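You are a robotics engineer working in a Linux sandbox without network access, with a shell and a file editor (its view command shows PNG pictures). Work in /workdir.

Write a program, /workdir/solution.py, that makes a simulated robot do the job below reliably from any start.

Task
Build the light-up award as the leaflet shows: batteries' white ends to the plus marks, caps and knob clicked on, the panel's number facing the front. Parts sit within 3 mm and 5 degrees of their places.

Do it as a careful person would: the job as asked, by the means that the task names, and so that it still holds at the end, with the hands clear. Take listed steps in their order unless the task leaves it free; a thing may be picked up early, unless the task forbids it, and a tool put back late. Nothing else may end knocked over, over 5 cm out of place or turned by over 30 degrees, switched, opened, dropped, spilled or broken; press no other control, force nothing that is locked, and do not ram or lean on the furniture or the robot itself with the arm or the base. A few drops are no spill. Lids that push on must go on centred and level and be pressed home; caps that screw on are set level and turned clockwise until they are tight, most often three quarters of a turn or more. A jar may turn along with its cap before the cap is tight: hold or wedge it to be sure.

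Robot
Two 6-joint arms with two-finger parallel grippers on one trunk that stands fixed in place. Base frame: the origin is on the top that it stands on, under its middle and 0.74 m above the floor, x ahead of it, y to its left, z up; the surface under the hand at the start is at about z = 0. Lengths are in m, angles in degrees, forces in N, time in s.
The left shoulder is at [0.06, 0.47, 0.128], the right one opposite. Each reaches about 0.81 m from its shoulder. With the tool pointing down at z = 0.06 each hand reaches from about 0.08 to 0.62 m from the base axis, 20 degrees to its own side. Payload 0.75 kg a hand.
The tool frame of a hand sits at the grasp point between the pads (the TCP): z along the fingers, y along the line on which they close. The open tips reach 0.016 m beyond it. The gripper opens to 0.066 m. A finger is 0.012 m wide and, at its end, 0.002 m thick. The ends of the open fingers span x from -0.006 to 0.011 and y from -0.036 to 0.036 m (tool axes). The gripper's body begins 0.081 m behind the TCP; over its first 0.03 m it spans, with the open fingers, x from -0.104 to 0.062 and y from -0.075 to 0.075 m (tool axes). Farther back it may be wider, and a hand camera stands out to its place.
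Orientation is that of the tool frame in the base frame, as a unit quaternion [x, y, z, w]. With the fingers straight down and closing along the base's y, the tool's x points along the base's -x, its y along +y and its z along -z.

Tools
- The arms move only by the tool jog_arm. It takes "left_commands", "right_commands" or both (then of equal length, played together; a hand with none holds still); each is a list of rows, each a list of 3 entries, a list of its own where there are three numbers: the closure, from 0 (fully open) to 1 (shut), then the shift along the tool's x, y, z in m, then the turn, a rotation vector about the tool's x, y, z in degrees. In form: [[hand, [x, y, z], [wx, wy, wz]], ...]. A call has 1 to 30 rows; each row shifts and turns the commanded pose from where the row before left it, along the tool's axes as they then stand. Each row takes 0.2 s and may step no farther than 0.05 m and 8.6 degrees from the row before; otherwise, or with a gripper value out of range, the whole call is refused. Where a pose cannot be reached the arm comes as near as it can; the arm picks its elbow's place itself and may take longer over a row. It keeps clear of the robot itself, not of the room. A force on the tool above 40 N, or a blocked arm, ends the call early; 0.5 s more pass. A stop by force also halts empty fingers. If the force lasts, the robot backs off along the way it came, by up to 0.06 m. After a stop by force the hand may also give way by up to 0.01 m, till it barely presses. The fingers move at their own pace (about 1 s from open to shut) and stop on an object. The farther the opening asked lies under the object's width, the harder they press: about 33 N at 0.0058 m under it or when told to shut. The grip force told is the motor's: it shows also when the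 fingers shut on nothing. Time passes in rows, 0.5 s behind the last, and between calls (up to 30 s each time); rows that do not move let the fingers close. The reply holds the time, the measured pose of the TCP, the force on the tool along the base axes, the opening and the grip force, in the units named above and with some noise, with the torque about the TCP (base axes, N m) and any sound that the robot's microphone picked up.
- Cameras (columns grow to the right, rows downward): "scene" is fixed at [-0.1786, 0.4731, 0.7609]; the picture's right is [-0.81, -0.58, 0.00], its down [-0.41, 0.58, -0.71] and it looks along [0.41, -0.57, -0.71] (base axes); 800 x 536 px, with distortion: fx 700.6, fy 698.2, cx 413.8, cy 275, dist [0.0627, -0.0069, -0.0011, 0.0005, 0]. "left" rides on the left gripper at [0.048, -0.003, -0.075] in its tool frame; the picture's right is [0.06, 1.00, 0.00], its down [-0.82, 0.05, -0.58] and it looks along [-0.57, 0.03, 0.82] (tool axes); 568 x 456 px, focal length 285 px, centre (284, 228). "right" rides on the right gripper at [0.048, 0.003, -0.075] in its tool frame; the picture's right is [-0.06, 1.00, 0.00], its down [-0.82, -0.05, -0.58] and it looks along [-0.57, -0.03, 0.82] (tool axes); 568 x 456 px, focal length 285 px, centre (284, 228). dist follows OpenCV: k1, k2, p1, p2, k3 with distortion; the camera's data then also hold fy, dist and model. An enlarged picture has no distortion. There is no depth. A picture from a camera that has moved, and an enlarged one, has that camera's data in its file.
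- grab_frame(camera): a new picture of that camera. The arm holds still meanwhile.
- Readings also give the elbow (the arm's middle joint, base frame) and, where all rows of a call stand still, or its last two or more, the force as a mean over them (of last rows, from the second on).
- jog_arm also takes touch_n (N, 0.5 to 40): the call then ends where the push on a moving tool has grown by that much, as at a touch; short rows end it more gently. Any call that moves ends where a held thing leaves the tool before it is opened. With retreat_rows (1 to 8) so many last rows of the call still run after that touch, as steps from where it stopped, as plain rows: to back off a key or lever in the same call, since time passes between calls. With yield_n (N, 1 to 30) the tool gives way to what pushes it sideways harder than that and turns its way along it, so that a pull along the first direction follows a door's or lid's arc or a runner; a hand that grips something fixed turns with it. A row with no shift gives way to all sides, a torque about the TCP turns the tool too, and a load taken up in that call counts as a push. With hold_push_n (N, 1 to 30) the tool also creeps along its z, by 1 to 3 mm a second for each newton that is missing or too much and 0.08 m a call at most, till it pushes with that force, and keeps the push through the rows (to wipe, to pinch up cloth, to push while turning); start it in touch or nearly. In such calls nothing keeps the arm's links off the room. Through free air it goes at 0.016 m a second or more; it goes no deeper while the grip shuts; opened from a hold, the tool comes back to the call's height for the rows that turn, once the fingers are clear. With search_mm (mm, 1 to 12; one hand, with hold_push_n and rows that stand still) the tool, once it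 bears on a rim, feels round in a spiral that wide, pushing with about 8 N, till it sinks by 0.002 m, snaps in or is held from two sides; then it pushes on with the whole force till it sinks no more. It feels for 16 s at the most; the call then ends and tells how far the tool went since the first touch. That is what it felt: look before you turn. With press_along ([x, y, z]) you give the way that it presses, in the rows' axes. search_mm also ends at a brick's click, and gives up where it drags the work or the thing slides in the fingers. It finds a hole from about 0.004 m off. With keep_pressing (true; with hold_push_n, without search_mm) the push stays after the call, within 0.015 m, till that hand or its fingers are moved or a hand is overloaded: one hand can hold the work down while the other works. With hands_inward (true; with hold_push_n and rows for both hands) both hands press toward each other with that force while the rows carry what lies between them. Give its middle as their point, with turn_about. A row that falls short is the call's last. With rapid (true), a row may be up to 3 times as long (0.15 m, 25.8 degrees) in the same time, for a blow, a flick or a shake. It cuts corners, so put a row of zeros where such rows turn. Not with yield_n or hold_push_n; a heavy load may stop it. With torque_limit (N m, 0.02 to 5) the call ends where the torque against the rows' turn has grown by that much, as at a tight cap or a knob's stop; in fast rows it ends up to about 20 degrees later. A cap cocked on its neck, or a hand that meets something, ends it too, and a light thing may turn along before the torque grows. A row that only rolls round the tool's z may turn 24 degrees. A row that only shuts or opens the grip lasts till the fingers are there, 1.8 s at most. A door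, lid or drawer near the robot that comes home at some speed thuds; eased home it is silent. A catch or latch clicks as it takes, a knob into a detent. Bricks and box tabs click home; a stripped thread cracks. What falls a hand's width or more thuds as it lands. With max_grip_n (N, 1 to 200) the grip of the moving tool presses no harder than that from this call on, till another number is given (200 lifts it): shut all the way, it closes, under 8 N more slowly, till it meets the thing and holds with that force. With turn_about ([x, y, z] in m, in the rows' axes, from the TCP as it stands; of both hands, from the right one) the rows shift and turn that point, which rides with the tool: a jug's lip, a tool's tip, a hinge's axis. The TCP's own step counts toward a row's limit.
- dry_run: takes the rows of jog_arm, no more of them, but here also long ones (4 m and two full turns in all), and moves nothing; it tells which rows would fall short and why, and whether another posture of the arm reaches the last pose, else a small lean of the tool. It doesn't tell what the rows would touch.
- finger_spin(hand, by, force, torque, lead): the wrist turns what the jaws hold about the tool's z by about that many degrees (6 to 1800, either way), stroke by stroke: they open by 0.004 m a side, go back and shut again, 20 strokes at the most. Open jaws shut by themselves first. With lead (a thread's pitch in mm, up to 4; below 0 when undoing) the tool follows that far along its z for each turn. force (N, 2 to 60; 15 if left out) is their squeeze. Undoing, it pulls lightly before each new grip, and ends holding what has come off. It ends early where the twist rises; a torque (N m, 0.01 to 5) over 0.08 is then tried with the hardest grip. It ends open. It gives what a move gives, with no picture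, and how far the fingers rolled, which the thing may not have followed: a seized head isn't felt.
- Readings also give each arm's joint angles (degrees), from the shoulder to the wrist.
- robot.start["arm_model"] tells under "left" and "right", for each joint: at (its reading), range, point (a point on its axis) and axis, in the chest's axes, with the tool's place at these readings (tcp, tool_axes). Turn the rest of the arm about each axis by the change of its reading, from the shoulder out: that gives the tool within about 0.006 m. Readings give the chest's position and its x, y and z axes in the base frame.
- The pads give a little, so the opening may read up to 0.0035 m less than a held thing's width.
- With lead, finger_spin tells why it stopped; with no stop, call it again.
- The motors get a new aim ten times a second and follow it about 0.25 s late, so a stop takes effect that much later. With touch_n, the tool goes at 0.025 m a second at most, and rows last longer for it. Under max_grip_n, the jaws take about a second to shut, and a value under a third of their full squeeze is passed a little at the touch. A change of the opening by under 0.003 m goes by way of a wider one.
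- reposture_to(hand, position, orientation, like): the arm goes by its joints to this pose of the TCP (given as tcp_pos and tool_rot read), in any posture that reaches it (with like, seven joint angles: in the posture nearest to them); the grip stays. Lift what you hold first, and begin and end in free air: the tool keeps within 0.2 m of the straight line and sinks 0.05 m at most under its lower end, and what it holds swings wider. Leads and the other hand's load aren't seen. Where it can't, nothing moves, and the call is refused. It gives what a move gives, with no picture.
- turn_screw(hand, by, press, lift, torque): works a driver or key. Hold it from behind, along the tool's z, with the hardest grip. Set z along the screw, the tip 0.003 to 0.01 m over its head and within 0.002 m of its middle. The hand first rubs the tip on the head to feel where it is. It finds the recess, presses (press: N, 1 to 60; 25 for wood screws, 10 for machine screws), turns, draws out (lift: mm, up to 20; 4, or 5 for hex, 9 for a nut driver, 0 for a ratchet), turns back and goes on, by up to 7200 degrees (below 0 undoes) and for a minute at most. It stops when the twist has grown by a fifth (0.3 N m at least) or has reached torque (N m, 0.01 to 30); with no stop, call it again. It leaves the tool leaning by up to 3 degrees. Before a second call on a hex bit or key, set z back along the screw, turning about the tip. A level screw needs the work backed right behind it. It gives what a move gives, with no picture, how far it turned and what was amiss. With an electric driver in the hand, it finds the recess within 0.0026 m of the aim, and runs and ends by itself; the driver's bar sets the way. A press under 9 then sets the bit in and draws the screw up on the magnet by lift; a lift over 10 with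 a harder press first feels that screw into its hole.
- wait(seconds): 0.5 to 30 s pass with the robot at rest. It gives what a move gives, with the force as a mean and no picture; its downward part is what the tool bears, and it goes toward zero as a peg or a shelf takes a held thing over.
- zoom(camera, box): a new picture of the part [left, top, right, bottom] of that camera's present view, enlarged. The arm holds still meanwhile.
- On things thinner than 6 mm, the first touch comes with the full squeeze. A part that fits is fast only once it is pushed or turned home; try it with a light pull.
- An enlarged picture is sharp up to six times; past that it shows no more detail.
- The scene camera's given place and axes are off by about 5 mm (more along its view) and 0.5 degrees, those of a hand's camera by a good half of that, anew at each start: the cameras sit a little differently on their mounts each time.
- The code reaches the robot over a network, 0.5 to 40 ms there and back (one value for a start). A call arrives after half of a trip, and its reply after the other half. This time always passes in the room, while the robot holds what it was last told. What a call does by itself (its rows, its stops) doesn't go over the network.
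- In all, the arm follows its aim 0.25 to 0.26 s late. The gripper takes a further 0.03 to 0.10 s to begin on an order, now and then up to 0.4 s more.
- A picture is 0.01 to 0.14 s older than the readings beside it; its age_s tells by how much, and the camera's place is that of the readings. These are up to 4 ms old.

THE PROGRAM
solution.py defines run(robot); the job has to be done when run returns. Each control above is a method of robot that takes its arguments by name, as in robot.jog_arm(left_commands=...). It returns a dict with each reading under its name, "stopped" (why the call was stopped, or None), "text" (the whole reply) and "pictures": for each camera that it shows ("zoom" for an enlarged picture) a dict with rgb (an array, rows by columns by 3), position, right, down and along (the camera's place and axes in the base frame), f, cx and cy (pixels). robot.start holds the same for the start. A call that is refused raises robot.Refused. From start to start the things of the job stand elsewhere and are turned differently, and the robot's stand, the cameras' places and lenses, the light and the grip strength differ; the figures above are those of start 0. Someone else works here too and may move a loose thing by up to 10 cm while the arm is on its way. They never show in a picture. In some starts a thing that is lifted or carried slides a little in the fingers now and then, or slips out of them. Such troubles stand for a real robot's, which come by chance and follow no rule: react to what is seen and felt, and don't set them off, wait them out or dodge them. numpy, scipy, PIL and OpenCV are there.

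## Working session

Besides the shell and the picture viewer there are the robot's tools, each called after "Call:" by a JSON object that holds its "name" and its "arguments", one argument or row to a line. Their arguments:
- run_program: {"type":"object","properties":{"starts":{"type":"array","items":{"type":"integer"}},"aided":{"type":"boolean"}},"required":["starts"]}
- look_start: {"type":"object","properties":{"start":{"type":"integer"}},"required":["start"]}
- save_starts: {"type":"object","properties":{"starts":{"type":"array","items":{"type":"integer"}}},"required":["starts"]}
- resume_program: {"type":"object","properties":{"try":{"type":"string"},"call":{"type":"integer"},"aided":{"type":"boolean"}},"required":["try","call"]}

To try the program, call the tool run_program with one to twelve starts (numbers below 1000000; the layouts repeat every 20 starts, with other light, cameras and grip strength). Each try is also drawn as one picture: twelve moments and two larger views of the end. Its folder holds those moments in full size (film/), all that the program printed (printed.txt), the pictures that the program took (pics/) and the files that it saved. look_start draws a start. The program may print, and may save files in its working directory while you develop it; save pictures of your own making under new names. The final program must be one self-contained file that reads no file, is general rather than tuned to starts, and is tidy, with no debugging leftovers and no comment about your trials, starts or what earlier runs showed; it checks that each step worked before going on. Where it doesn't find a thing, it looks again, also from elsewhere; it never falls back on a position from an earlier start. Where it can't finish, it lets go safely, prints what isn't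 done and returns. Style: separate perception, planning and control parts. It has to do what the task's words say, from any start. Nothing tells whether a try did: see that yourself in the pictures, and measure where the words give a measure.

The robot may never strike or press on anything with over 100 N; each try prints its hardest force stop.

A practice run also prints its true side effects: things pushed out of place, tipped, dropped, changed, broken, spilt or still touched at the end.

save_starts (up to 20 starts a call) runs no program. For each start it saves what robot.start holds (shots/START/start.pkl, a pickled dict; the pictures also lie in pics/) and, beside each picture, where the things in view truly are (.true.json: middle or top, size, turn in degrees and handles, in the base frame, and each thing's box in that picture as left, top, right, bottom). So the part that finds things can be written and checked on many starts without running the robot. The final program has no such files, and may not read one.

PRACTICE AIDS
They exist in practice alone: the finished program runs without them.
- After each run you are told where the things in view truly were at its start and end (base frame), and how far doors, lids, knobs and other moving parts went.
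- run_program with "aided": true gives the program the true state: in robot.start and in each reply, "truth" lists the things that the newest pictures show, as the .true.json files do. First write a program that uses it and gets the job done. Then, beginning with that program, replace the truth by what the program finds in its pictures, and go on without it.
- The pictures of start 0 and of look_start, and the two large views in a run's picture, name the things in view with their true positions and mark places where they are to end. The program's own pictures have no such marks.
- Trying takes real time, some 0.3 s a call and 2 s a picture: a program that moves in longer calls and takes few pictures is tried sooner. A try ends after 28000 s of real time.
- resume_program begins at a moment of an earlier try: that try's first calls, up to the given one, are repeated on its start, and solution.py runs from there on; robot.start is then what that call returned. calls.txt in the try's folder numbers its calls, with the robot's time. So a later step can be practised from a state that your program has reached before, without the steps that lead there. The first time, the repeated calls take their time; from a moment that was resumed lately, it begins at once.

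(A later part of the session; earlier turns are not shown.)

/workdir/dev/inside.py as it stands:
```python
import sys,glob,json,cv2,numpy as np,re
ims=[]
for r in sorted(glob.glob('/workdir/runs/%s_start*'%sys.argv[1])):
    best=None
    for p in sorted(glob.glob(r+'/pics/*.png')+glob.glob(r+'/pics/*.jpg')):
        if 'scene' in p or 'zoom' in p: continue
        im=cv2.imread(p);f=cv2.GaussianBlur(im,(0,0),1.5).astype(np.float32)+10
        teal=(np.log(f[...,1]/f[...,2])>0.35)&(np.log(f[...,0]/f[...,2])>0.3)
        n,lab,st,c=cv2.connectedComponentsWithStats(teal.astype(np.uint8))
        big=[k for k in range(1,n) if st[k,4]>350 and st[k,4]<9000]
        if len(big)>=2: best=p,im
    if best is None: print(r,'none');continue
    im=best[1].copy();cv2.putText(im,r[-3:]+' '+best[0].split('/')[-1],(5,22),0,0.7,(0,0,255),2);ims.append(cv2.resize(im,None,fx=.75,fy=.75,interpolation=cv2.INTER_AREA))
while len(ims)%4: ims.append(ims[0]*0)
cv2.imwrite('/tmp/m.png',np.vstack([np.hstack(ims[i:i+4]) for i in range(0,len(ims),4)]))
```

View /tmp/m.png

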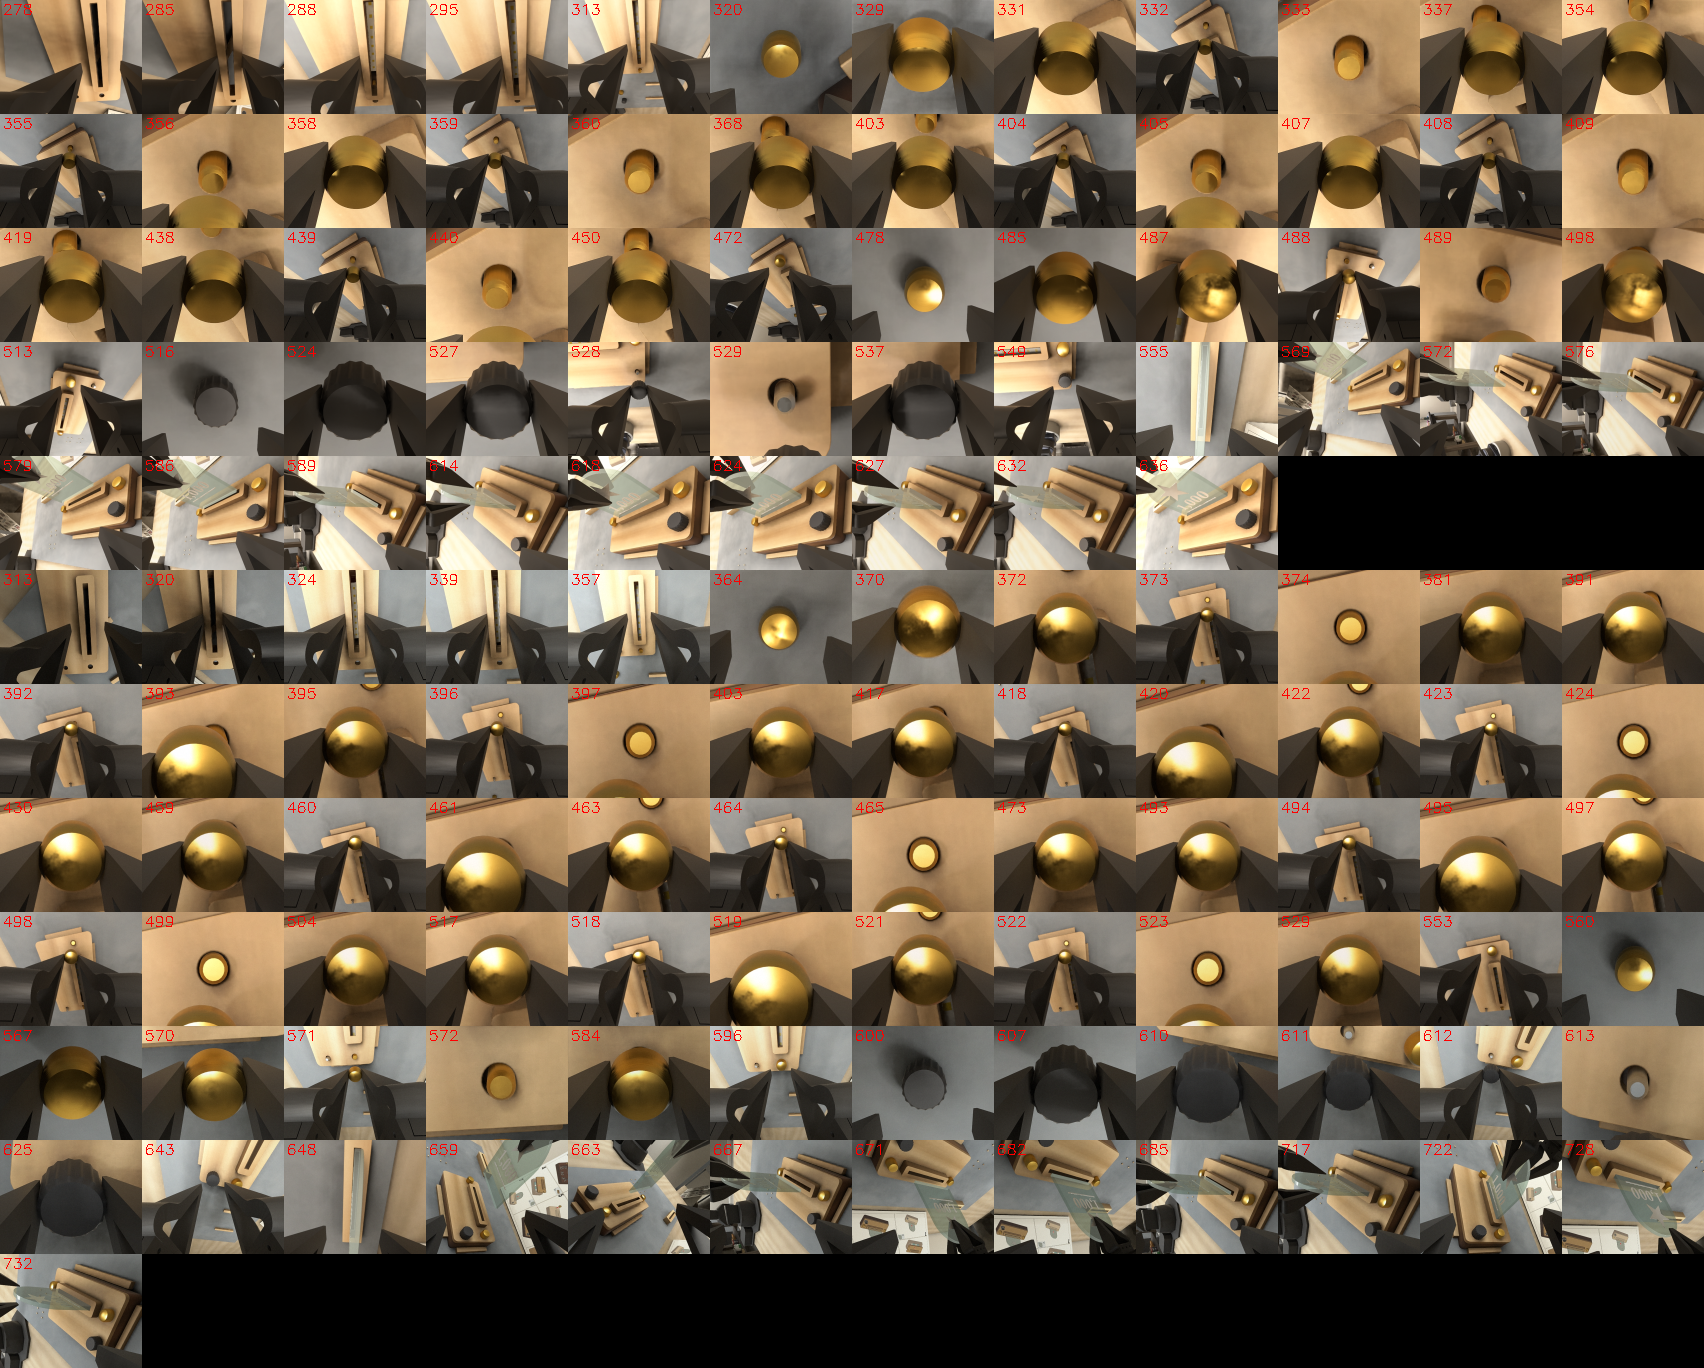

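Call:
{"name": "run_program", "arguments": {
  "starts": [313,314,315,316,317,318,319,320,323,332,343,352]
}}

```text
start 313: the program ran to its end; ended at 816 s after 457 calls; force stops 0; side effects: none; picture: runs/050_start313/film.png
truly, at the start (base frame, m): led bar middle [0.311, 0.394, 0.023], turned -130.0 degrees; slotted cover middle [0.335, -0.15, 0.033], turned -79.0 degrees; engraved panel middle [0.442, 0.35, 0.082], turned -90.0 degrees; teal battery middle [0.345, 0.273, 0.022], turned 72.0 degrees; teal battery middle [0.168, 0.201, 0.022], turned -139.0 degrees; dome cap middle [0.228, -0.065, 0.022], turned -124.0 degrees; dome cap middle [0.242, -0.14, 0.022], turned -90.0 degrees; dimmer knob middle [0.228, -0.219, 0.023], turned -148.0 degrees; light base middle [0.307, 0.1, 0.038], turned -90.0 degrees; light kit board middle [0.327, 0.1, 0.019], turned -90.0 degrees
truly, at the end (base frame, m): led bar middle [0.326, 0.101, 0.029], turned -90.0 degrees; slotted cover middle [0.308, 0.101, 0.054], turned -90.0 degrees; engraved panel middle [0.326, 0.101, 0.104], turned -90.0 degrees; dome cap middle [0.325, 0.182, 0.058], turned 89.0 degrees; dome cap middle [0.325, 0.02, 0.058], turned 145.0 degrees; dimmer knob middle [0.279, 0.02, 0.06], turned 1.0 degrees
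While fitting the cap, it is no longer where it was seen.
The award is built.

start 314: the program ran to its end; ended at 879 s after 540 calls; force stops 0; side effects: none; picture: runs/050_start314/film.png
truly, at the start (base frame, m): led bar middle [0.408, 0.196, 0.023], turned -103.0 degrees; slotted cover middle [0.42, -0.326, 0.032], turned 12.0 degrees; engraved panel middle [0.492, 0.15, 0.082], turned -90.0 degrees; teal battery middle [0.464, 0.031, 0.022], turned -142.0 degrees; teal battery middle [0.509, -0.138, 0.022], turned -89.0 degrees; dome cap middle [0.282, -0.234, 0.022], turned -54.0 degrees; dome cap middle [0.292, -0.34, 0.022], turned -90.0 degrees; dimmer knob middle [0.292, -0.41, 0.023], turned -90.0 degrees; light base middle [0.357, -0.1, 0.038], turned -90.0 degrees; light kit board middle [0.377, -0.1, 0.019], turned -90.0 degrees; light-up award leaflet middle [0.659, -0.129, 0.133], turned -89.0 degrees
truly, at the end (base frame, m): led bar middle [0.376, -0.101, 0.029], turned 90.0 degrees; slotted cover middle [0.358, -0.1, 0.054], turned -91.0 degrees; engraved panel middle [0.376, -0.101, 0.104], turned -90.0 degrees; teal battery middle [0.34, -0.072, 0.032], turned -90.0 degrees; dome cap middle [0.376, -0.019, 0.058], turned 166.0 degrees; dome cap middle [0.376, -0.181, 0.058], turned 89.0 degrees; dimmer knob middle [0.33, -0.181, 0.06], turned -89.0 degrees
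While fitting the LED bar, it is no longer where it was seen.
While fitting the LED bar, it has slid too far in the fingers.
While fitting the cap, it does not lie quite as it was seen.
The award is built.

start 315: the program ran to its end; ended at 789 s after 468 calls; force stops 0; side effects: none; picture: runs/050_start315/film.png
truly, at the start (base frame, m): led bar middle [0.355, 0.099, 0.023], turned 108.0 degrees; slotted cover middle [0.333, -0.173, 0.033], turned 170.0 degrees; engraved panel middle [0.392, 0.25, 0.082], turned -90.0 degrees; teal battery middle [0.436, 0.15, 0.022], turned -76.0 degrees; teal battery middle [0.261, 0.232, 0.022], turned -132.0 degrees; dome cap middle [0.196, -0.209, 0.022], turned -141.0 degrees; dome cap middle [0.197, -0.257, 0.022], turned 81.0 degrees; dimmer knob middle [0.202, -0.321, 0.023], turned 96.0 degrees; light base middle [0.257, 0.0, 0.038], turned -90.0 degrees; light kit board middle [0.277, 0.0, 0.019], turned -90.0 degrees; light-up award leaflet middle [0.573, 0.081, 0.133], turned -92.0 degrees
truly, at the end (base frame, m): led bar middle [0.276, 0.0, 0.029], turned 90.0 degrees; slotted cover middle [0.257, 0.0, 0.054], turned -90.0 degrees; engraved panel middle [0.275, 0.0, 0.104], turned -90.0 degrees; teal battery middle [0.239, -0.027, 0.032], turned -90.0 degrees; teal battery middle [0.239, 0.028, 0.032], turned -90.0 degrees; dome cap middle [0.276, 0.081, 0.058], turned 115.0 degrees; dome cap middle [0.275, -0.081, 0.058], turned 141.0 degrees; dimmer knob middle [0.229, -0.081, 0.06], turned 106.0 degrees
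The award is built.

start 316: the program ran to its end; ended at 791 s after 475 calls; force stops 0; side effects: none; picture: runs/050_start316/film.png
truly, at the start (base frame, m): led bar middle [0.446, -0.083, 0.023], turned -103.0 degrees; slotted cover middle [0.378, -0.44, 0.032], turned -106.0 degrees; engraved panel middle [0.442, 0.15, 0.082], turned -90.0 degrees; teal battery middle [0.366, 0.233, 0.022], turned 176.0 degrees; teal battery middle [0.405, -0.193, 0.022], turned 0.0 degrees; dome cap middle [0.233, -0.216, 0.022], turned -92.0 degrees; dome cap middle [0.23, -0.35, 0.022], turned -166.0 degrees; dimmer knob middle [0.242, -0.41, 0.023], turned -90.0 degrees; light base middle [0.307, -0.1, 0.038], turned -90.0 degrees; light kit board middle [0.327, -0.1, 0.019], turned -90.0 degrees; light-up award leaflet middle [0.622, -0.081, 0.133], turned -91.0 degrees
truly, at the end (base frame, m): led bar middle [0.326, -0.1, 0.029], turned -90.0 degrees; slotted cover middle [0.308, -0.101, 0.054], turned -90.0 degrees; engraved panel middle [0.327, -0.102, 0.104], turned -90.0 degrees; teal battery middle [0.29, -0.072, 0.032], turned -90.0 degrees; dome cap middle [0.326, -0.019, 0.058], turned 140.0 degrees; dome cap middle [0.326, -0.181, 0.058], turned -102.0 degrees; dimmer knob middle [0.28, -0.181, 0.06], turned -62.0 degrees
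While fitting the cover, the right arm stopped: stopped in row 8 (right hand): the held thing left the tool; the commanded pose is now the measured one.
The award is built.

start 317: the program ran to its end; ended at 824 s after 467 calls; force stops 0; side effects: none; picture: runs/050_start317/film.png
truly, at the start (base frame, m): led bar middle [0.426, 0.295, 0.023], turned 82.0 degrees; slotted cover middle [0.307, -0.208, 0.034], turned 87.0 degrees; engraved panel middle [0.392, 0.25, 0.082], turned -90.0 degrees; teal battery middle [0.434, 0.188, 0.022], turned -172.0 degrees; teal battery middle [0.403, 0.01, 0.022], turned -37.0 degrees; dome cap middle [0.2, -0.131, 0.022], turned 84.0 degrees; dome cap middle [0.192, -0.24, 0.022], turned -90.0 degrees; dimmer knob middle [0.192, -0.31, 0.023], turned -90.0 degrees; light base middle [0.257, 0.0, 0.038], turned -90.0 degrees; light kit board middle [0.277, 0.0, 0.019], turned -90.0 degrees; light-up award leaflet middle [0.572, 0.0, 0.133], turned -90.0 degrees
truly, at the end (base frame, m): led bar middle [0.275, -0.002, 0.029], turned 90.0 degrees; slotted cover middle [0.258, -0.001, 0.054], turned -90.0 degrees; engraved panel middle [0.276, -0.002, 0.104], turned -90.0 degrees; teal battery middle [0.24, 0.027, 0.032], turned -90.0 degrees; dome cap middle [0.276, -0.082, 0.058], turned 103.0 degrees; dome cap middle [0.276, 0.08, 0.058], turned 119.0 degrees; dimmer knob middle [0.23, -0.082, 0.06], turned -76.0 degrees
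While fitting the cap, it does not lie quite as it was seen.
The award is built.

start 318: the program ran to its end; ended at 725 s after 443 calls; force stops 0; side effects: none; picture: runs/050_start318/film.png
truly, at the start (base frame, m): led bar middle [0.504, -0.104, 0.023], turned -54.0 degrees; slotted cover middle [0.432, -0.345, 0.034], turned -90.0 degrees; engraved panel middle [0.492, 0.15, 0.082], turned -90.0 degrees; teal battery middle [0.518, 0.05, 0.022], turned -151.0 degrees; teal battery middle [0.364, 0.217, 0.022], turned 122.0 degrees; dome cap middle [0.311, -0.25, 0.022], turned 93.0 degrees; dome cap middle [0.292, -0.34, 0.022], turned -90.0 degrees; dimmer knob middle [0.293, -0.383, 0.023], turned 40.0 degrees; light base middle [0.357, -0.1, 0.038], turned -90.0 degrees; light kit board middle [0.377, -0.1, 0.019], turned -90.0 degrees; light-up award leaflet middle [0.672, -0.077, 0.133], turned -89.0 degrees
truly, at the end (base frame, m): led bar middle [0.376, -0.1, 0.029], turned -90.0 degrees; slotted cover middle [0.357, -0.1, 0.054], turned -90.0 degrees; engraved panel middle [0.375, -0.101, 0.104], turned -90.0 degrees; teal battery middle [0.34, -0.071, 0.032], turned -91.0 degrees; dome cap middle [0.376, -0.018, 0.058], turned -42.0 degrees; dome cap middle [0.375, -0.18, 0.058], turned -44.0 degrees; dimmer knob middle [0.329, -0.18, 0.06], turned 71.0 degrees
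The award is built.

start 319: the program ran to its end; ended at 893 s after 498 calls; force stops 0; side effects: none; picture: runs/050_start319/film.png
truly, at the start (base frame, m): led bar middle [0.364, -0.024, 0.023], turned -56.0 degrees; slotted cover middle [0.334, -0.344, 0.031], turned -178.0 degrees; engraved panel middle [0.392, 0.25, 0.082], turned -90.0 degrees; teal battery middle [0.174, -0.089, 0.022], turned -78.0 degrees; teal battery middle [0.162, 0.163, 0.022], turned 41.0 degrees; dome cap middle [0.189, -0.159, 0.022], turned -81.0 degrees; dome cap middle [0.178, -0.209, 0.022], turned 75.0 degrees; dimmer knob middle [0.183, -0.287, 0.023], turned -147.0 degrees; light base middle [0.257, 0.0, 0.038], turned -90.0 degrees; light kit board middle [0.277, 0.0, 0.019], turned -90.0 degrees; light-up award leaflet middle [0.571, 0.038, 0.133], turned -90.0 degrees
truly, at the end (base frame, m): led bar middle [0.274, 0.001, 0.029], turned -90.0 degrees; slotted cover middle [0.257, 0.002, 0.054], turned -90.0 degrees; engraved panel middle [0.275, 0.002, 0.104], turned -90.0 degrees; teal battery middle [0.239, 0.029, 0.032], turned -90.0 degrees; teal battery middle [0.238, -0.026, 0.032], turned -90.0 degrees; dome cap middle [0.275, -0.08, 0.058], turned -78.0 degrees; dome cap middle [0.274, 0.082, 0.058], turned -33.0 degrees; dimmer knob middle [0.229, -0.08, 0.06], turned -58.0 degrees
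While fitting the battery, it is no longer where it was seen.
While fitting the cap, it does not lie quite as it was seen.
The award is built.

start 320: the program ran to its end; ended at 803 s after 469 calls; force stops 0; side effects: none; picture: runs/050_start320/film.png
truly, at the start (base frame, m): led bar middle [0.349, -0.019, 0.023], turned -111.0 degrees; slotted cover middle [0.308, -0.314, 0.033], turned 93.0 degrees; engraved panel middle [0.392, 0.25, 0.082], turned -90.0 degrees; teal battery middle [0.351, 0.218, 0.022], turned -109.0 degrees; teal battery middle [0.253, 0.266, 0.022], turned 111.0 degrees; dome cap middle [0.199, -0.165, 0.022], turned 152.0 degrees; dome cap middle [0.192, -0.24, 0.022], turned -90.0 degrees; dimmer knob middle [0.206, -0.292, 0.023], turned -56.0 degrees; light base middle [0.257, 0.0, 0.038], turned -90.0 degrees; light kit board middle [0.277, 0.0, 0.019], turned -90.0 degrees; light-up award leaflet middle [0.569, -0.022, 0.133], turned -92.0 degrees
truly, at the end (base frame, m): led bar middle [0.276, 0.001, 0.029], turned -90.0 degrees; slotted cover middle [0.258, 0.0, 0.054], turned -90.0 degrees; engraved panel middle [0.276, -0.001, 0.104], turned -90.0 degrees; teal battery middle [0.239, 0.028, 0.032], turned -90.0 degrees; dome cap middle [0.275, 0.082, 0.058], turned 2.0 degrees; dome cap middle [0.275, -0.08, 0.058], turned -40.0 degrees; dimmer knob middle [0.229, -0.08, 0.06], turned -42.0 degrees
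The award is built.

start 323: the program ran to its end; ended at 816 s after 449 calls; force stops 0; side effects: none; picture: runs/050_start323/film.png
truly, at the start (base frame, m): led bar middle [0.365, 0.065, 0.023], turned 83.0 degrees; slotted cover middle [0.338, -0.319, 0.033], turned 30.0 degrees; engraved panel middle [0.392, 0.25, 0.082], turned -90.0 degrees; teal battery middle [0.134, -0.048, 0.022], turned -6.0 degrees; teal battery middle [0.175, 0.259, 0.022], turned 68.0 degrees; dome cap middle [0.174, -0.09, 0.022], turned 68.0 degrees; dome cap middle [0.192, -0.24, 0.022], turned -90.0 degrees; dimmer knob middle [0.192, -0.31, 0.023], turned -90.0 degrees; light base middle [0.257, 0.0, 0.038], turned -90.0 degrees; light kit board middle [0.277, 0.0, 0.019], turned -90.0 degrees; light-up award leaflet middle [0.558, 0.0, 0.133], turned -90.0 degrees
truly, at the end (base frame, m): led bar middle [0.274, 0.001, 0.029], turned 90.0 degrees; slotted cover middle [0.256, 0.0, 0.054], turned -90.0 degrees; engraved panel middle [0.274, -0.001, 0.104], turned -90.0 degrees; dome cap middle [0.274, 0.082, 0.058], turned -13.0 degrees; dome cap middle [0.274, -0.08, 0.058], turned -42.0 degrees; dimmer knob middle [0.228, -0.08, 0.06], turned 45.0 degrees
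While fitting the LED bar, it is no longer where it was seen.
The award is built.

start 332: the program ran to its end; ended at 891 s after 524 calls; force stops 0; side effects: none; picture: runs/050_start332/film.png
truly, at the start (base frame, m): led bar middle [0.143, 0.256, 0.007], turned -96.0 degrees; slotted cover middle [0.39, -0.235, 0.032], turned 53.0 degrees; engraved panel middle [0.442, 0.35, 0.082], turned -90.0 degrees; teal battery middle [0.432, 0.122, 0.022], turned -21.0 degrees; teal battery middle [0.396, 0.061, 0.022], turned -149.0 degrees; dome cap middle [0.242, -0.08, 0.022], turned -90.0 degrees; dome cap middle [0.242, -0.14, 0.022], turned -90.0 degrees; dimmer knob middle [0.23, -0.229, 0.023], turned 6.0 degrees; light base middle [0.307, 0.1, 0.038], turned -90.0 degrees; light kit board middle [0.327, 0.1, 0.019], turned -90.0 degrees
truly, at the end (base frame, m): led bar middle [0.327, 0.098, 0.029], turned 90.0 degrees; slotted cover middle [0.309, 0.098, 0.054], turned -90.0 degrees; engraved panel middle [0.327, 0.097, 0.104], turned -90.0 degrees; dome cap middle [0.326, 0.18, 0.058], turned 35.0 degrees; dome cap middle [0.326, 0.018, 0.058], turned 54.0 degrees; dimmer knob middle [0.28, 0.018, 0.06], turned -129.0 degrees
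While fitting the battery, it is no longer where it was seen.
While fitting the cap, it does not lie quite as it was seen.
The award is built.

start 343: the program ran to its end; ended at 798 s after 437 calls; force stops 0; side effects: none; picture: runs/050_start343/film.png
truly, at the start (base frame, m): led bar middle [0.365, 0.065, 0.023], turned 83.0 degrees; slotted cover middle [0.338, -0.319, 0.033], turned 30.0 degrees; engraved panel middle [0.392, 0.25, 0.082], turned -90.0 degrees; teal battery middle [0.134, -0.048, 0.022], turned -6.0 degrees; teal battery middle [0.175, 0.259, 0.022], turned 68.0 degrees; dome cap middle [0.174, -0.09, 0.022], turned 68.0 degrees; dome cap middle [0.192, -0.24, 0.022], turned -90.0 degrees; dimmer knob middle [0.192, -0.31, 0.023], turned -90.0 degrees; light base middle [0.257, 0.0, 0.038], turned -90.0 degrees; light kit board middle [0.277, 0.0, 0.019], turned -90.0 degrees; light-up award leaflet middle [0.558, 0.0, 0.133], turned -90.0 degrees
truly, at the end (base frame, m): led bar middle [0.275, 0.002, 0.029], turned 90.0 degrees; slotted cover middle [0.257, 0.0, 0.054], turned -90.0 degrees; engraved panel middle [0.276, 0.0, 0.104], turned -90.0 degrees; dome cap middle [0.275, 0.082, 0.058], turned -13.0 degrees; dome cap middle [0.275, -0.08, 0.058], turned -42.0 degrees; dimmer knob middle [0.229, -0.08, 0.06], turned 43.0 degrees
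While fitting the LED bar, it is no longer where it was seen.
The award is built.

start 352: the program ran to its end; ended at 975 s after 546 calls; force stops 0; side effects: none; picture: runs/050_start352/film.png
truly, at the start (base frame, m): led bar middle [0.143, 0.256, 0.007], turned -96.0 degrees; slotted cover middle [0.39, -0.235, 0.032], turned 53.0 degrees; engraved panel middle [0.442, 0.35, 0.082], turned -90.0 degrees; teal battery middle [0.432, 0.122, 0.022], turned -21.0 degrees; teal battery middle [0.396, 0.061, 0.022], turned -149.0 degrees; dome cap middle [0.242, -0.08, 0.022], turned -90.0 degrees; dome cap middle [0.242, -0.14, 0.022], turned -90.0 degrees; dimmer knob middle [0.23, -0.229, 0.023], turned 6.0 degrees; light base middle [0.307, 0.1, 0.038], turned -90.0 degrees; light kit board middle [0.327, 0.1, 0.019], turned -90.0 degrees; light-up award leaflet middle [0.617, 0.068, 0.133], turned -90.0 degrees
truly, at the end (base frame, m): led bar middle [0.325, 0.101, 0.029], turned 90.0 degrees; slotted cover middle [0.307, 0.101, 0.054], turned -89.0 degrees; engraved panel middle [0.323, 0.101, 0.104], turned -89.0 degrees; dome cap middle [0.324, 0.182, 0.058], turned 92.0 degrees; dome cap middle [0.325, 0.02, 0.058], turned 121.0 degrees; dimmer knob middle [0.279, 0.019, 0.06], turned -125.0 degrees
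The award is built.
```

```bash
cd /workdir/dev && cat ok.py | head -40; python inside.py 050 && ls -la /tmp/m.png; grep -n "left the tool" ../runs/050_start316/calls.txt | head; ls ../runs/050_start316
```

```text
import sys,glob,re,os
for d in sorted(glob.glob('/workdir/runs/%s*/'%sys.argv[1])):
    L=open(d+'log.txt').read()
    print(os.path.basename(d[:-1]),'calls',re.findall(r'END calls (\d+)',L),'feelfail',L.count('FEEL False'),'appfail',L.count('APPROACH False'),'press',L.count('PRESS'),'|',' / '.join(l.strip() for l in open(d+'printed.txt'))[:600])
-rw-r--r-- 1 agent agent 2487216 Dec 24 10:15 /tmp/m.png
calls.txt
film
film.png
pics
printed.txt
solution.py
```

View /tmp/m.png

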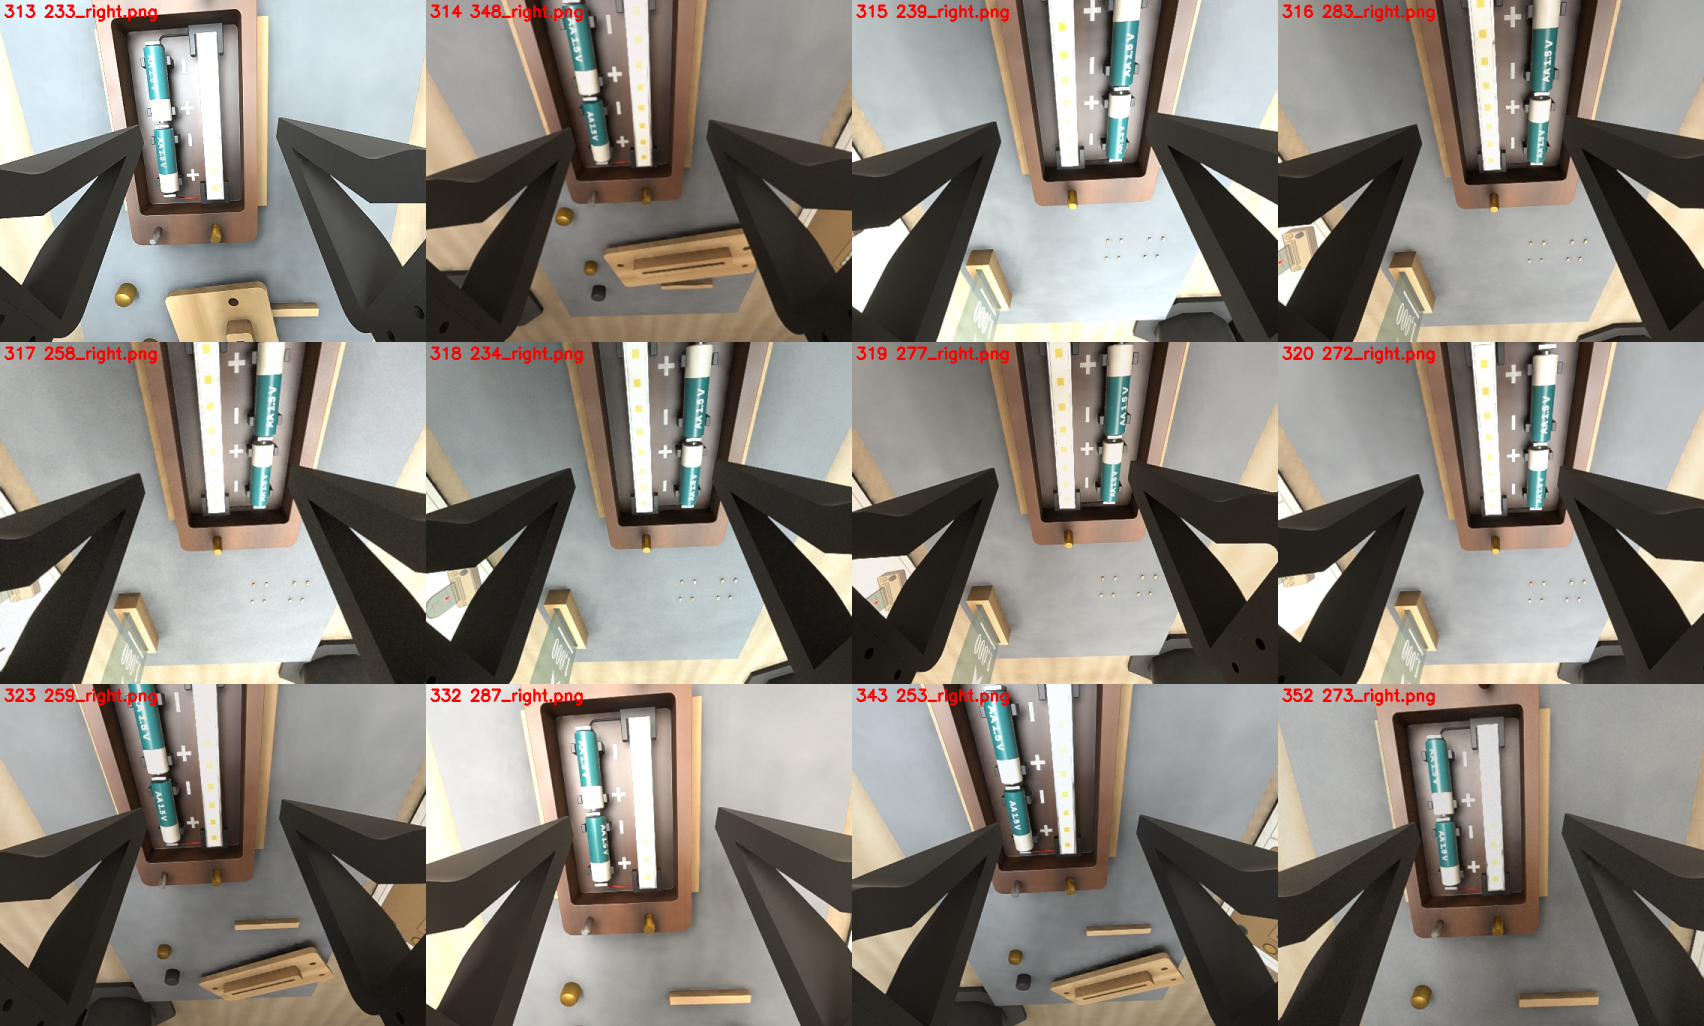

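View /workdir/runs/050_start316/film.png

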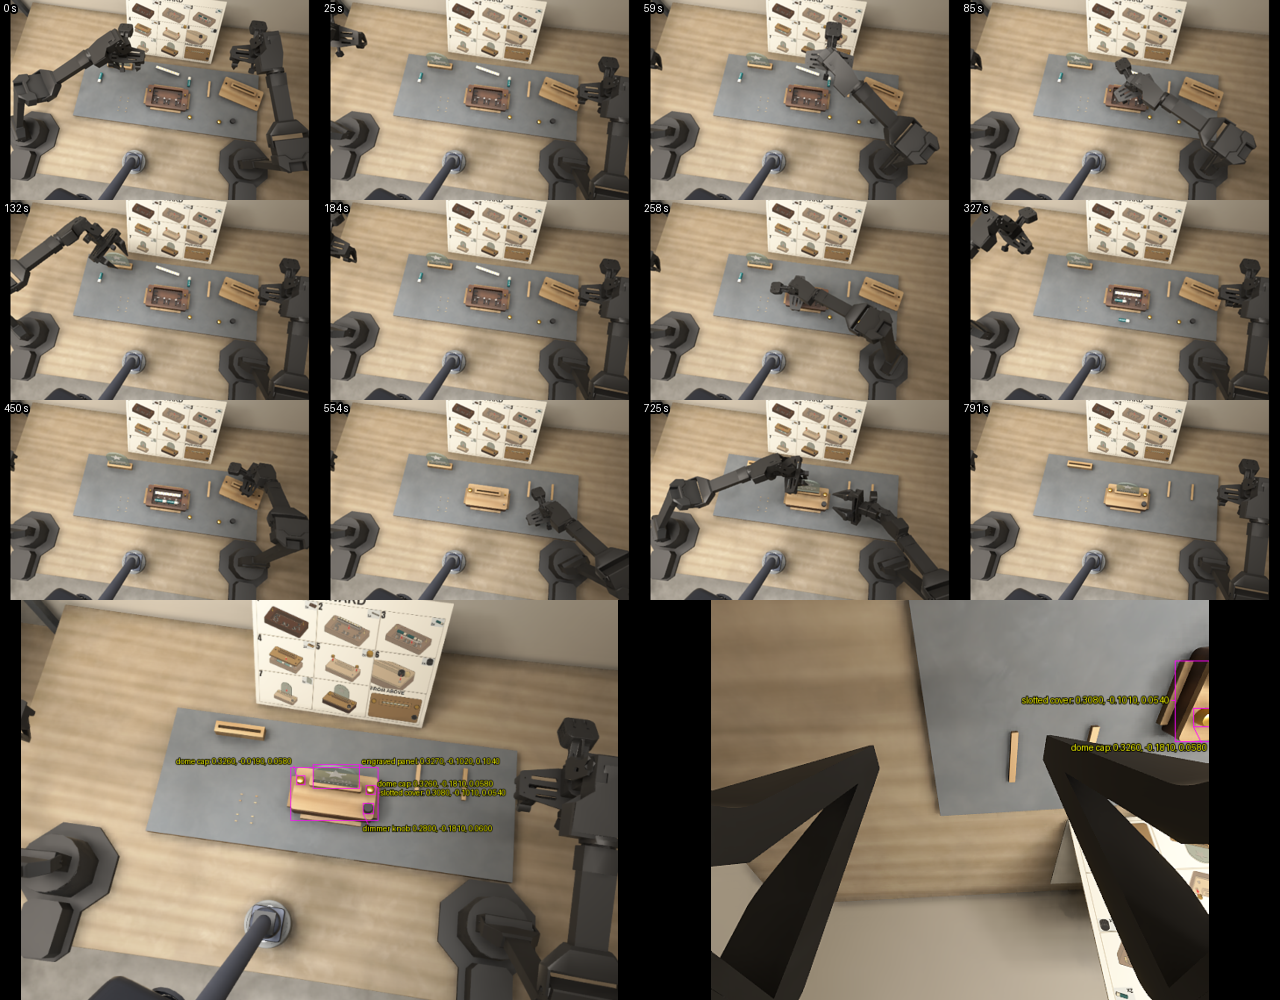

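```bash
cd /workdir/dev && cp ../solution.py /workdir/dev/final_29d6.py && mkdir -p old7 && cp s*.py old7/ && cat mk.sh && grep -n "def \|^class " s60_job.py s40_hand.py s55_gauge.py s50_crew.py
```

```text
#!/bin/bash
# ./mk.sh [final] | ./mk.sh [snap=path] [extra.py ...]
cd /workdir/dev
cat s[0-9][0-9]_*.py > final.py
if [ "$1" = final ]; then cp final.py ../solution.py; else
  cat final.py dbg.py > ../solution.py
  for a in "$@"; do
    case $a in snap=*) echo "_SNAP='$(base64 -w0 /workdir/runs/${a#snap=})'" >> ../solution.py;; *) cat $a >> ../solution.py;; esac
  done
fi
cd .. && python -c "import solution" && wc -l dev/final.py; rm -rf __pycache__ log.txt
s60_job.py:13:def squared_up(hold, grip):
s60_job.py:21:def sits_in(kind, seat, place):
s60_job.py:30:class Builder:
s60_job.py:33:    def __init__(self, robot):
s60_job.py:39:    def build(self):
s60_job.py:50:    def attempt(self, title, step, *arguments):
s60_job.py:59:    def choose(self, kind, seat):
s60_job.py:74:    def advance(self, kind, seat):
s60_job.py:94:    def look_inside(self, hand, gauge, tool):
s60_job.py:107:    def sight_before_taking(self, hand, thing, gauge):
s60_job.py:116:    def sight_loose(self, hand, thing):
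s60_job.py:135:    def pick(self, hand, thing):
s60_job.py:153:    def set_down(self, hand, goal):
s60_job.py:171:    def draw_over(self, hand):
s60_job.py:177:    def free_hands(self):
s60_job.py:186:    def write_off(self, thing, near):
s60_job.py:194:    def insert(self, hand, thing, gauge):
s60_job.py:219:    def approach(self, hand, gauge, aside):
s60_job.py:236:    def leave_upright(self, hand, gauge):
s60_job.py:248:    def verify(self, hand, thing, gauge, snaps):
s60_job.py:262:    def note_at_seat(self, thing, place):
s60_job.py:267:    def press(self, hand, gauge):
s60_job.py:278:    def stand_clear(self):
s60_job.py:289:    def undone(self):
s60_job.py:293:def run(robot):
s40_hand.py:7:class Setback(Exception):
s40_hand.py:11:def tolerance(shift, tilt, frame=AS_IT_IS):
s40_hand.py:17:class Hand:
s40_hand.py:30:    def __init__(self, robot, side):
s40_hand.py:45:    def take(self, reply):
s40_hand.py:54:    def joints(self):
s40_hand.py:58:    def tool(self):
s40_hand.py:62:    def bearing(self):
s40_hand.py:67:    def body(self):
s40_hand.py:72:    def load(self):
s40_hand.py:77:    def look(self, box=None):
s40_hand.py:86:    def look_at(self, points, margin):
s40_hand.py:97:    def share_seen(self, tool, points, screens):
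s40_hand.py:105:    def send(self, commands, rest=1, **options):
s40_hand.py:129:    def follow(self, *legs):
s40_hand.py:143:    def slide(self, goal):
s40_hand.py:149:    def rise(self, height):
s40_hand.py:152:    def nudge(self, change):
s40_hand.py:159:    def miss(self, goal, point, height=0.0):
s40_hand.py:166:    def height_over(self, goal, point):
s40_hand.py:169:    def correct(self, goal, point, scale, height=0.0, joints=range(6)):
s40_hand.py:180:    def home_in(self, goal, point, scale, height=0.0, joints=range(6)):
s40_hand.py:185:    def aim(self, goal, point, scale, height):
s40_hand.py:190:    def sink(self, left):
s40_hand.py:195:    def sink_to(self, goal, point, height):
s40_hand.py:202:    def feel_in(self, goal, point, play, rounds=50):
s40_hand.py:220:    def drift(self, shift):
s40_hand.py:224:    def bear_down(self, force, floor):
s40_hand.py:238:    def bear_more(self, force):
s40_hand.py:241:    def ease_off(self):
s40_hand.py:246:    def push_down(self, force, floor):
s40_hand.py:255:    def open_to(self, width):
s40_hand.py:260:    def shut(self):
s40_hand.py:264:    def still_holds(self):
s55_gauge.py:7:def weigh_up(hand, screens=()):
s55_gauge.py:26:class Gauge:
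s55_gauge.py:29:    def __init__(self, crew, hand, kind, seat):
s55_gauge.py:34:    def entry(self):
s55_gauge.py:38:    def lookout(self):
s55_gauge.py:46:    def foot(self):
s55_gauge.py:49:    def built_in(self, *kinds):
s55_gauge.py:53:    def sight_from_above(self):
s55_gauge.py:60:    def sight_from_near(self):
s55_gauge.py:65:    def find_base(self, view, reach, trust, blockers):
s55_gauge.py:80:    def sight_base(self):
s55_gauge.py:85:    def sight_pin(self):
s55_gauge.py:95:    def find_part(self, view, kind, seat):
s55_gauge.py:103:    def sight_part(self):
s55_gauge.py:108:class Onlooker(Gauge):
s55_gauge.py:116:    def __init__(self, *job):
s55_gauge.py:121:    def lookout(self):
s55_gauge.py:127:    def carrier(self):
s55_gauge.py:131:    def outline(self, panel):
s55_gauge.py:135:    def take_vantage(self, azimuths):
s55_gauge.py:141:    def picture(self, guess):
s55_gauge.py:151:    def watch(self, guess, reach, slides=(0,)):
s55_gauge.py:163:    def sight_held(self, reach, slides=(0,)):
s55_gauge.py:169:    def sight_from_above(self):
s55_gauge.py:172:    def sight_from_near(self):
s55_gauge.py:175:    def sight_part(self):
s50_crew.py:7:class Crew:
s50_crew.py:10:    def __init__(self, robot, bench):
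s50_crew.py:16:    def nearest_first(self, point):
s50_crew.py:19:    def mover(self, hand, shunned=()):
s50_crew.py:24:    def try_going(self, hand, tool):
s50_crew.py:31:    def go(self, hand, tool):
s50_crew.py:38:    def park(self, hand):
s50_crew.py:43:    def tour(self, hand, tools, count=99):
s50_crew.py:51:    def view_from(self, hand, points, screens, *angles, shunned=()):
s50_crew.py:62:class Scout:
s50_crew.py:68:    def __init__(self, crew):
s50_crew.py:73:    def survey(self):
s50_crew.py:93:    def look_over(self, hand, target, count):
s50_crew.py:96:    def calibrate_roughly(self, tours):
s50_crew.py:115:    def place_fixtures(self, views):
s50_crew.py:122:    def place(self, thing, chart):
s50_crew.py:134:    def place_parts(self, parts, chart):
s50_crew.py:141:    def search(self, thing):
s50_crew.py:152:    def review(self):
s50_crew.py:163:    def read_number(self, stand, views):
s50_crew.py:170:    def find_leds(self, bar, views):
s50_crew.py:182:    def looks_around(self, bar):
```

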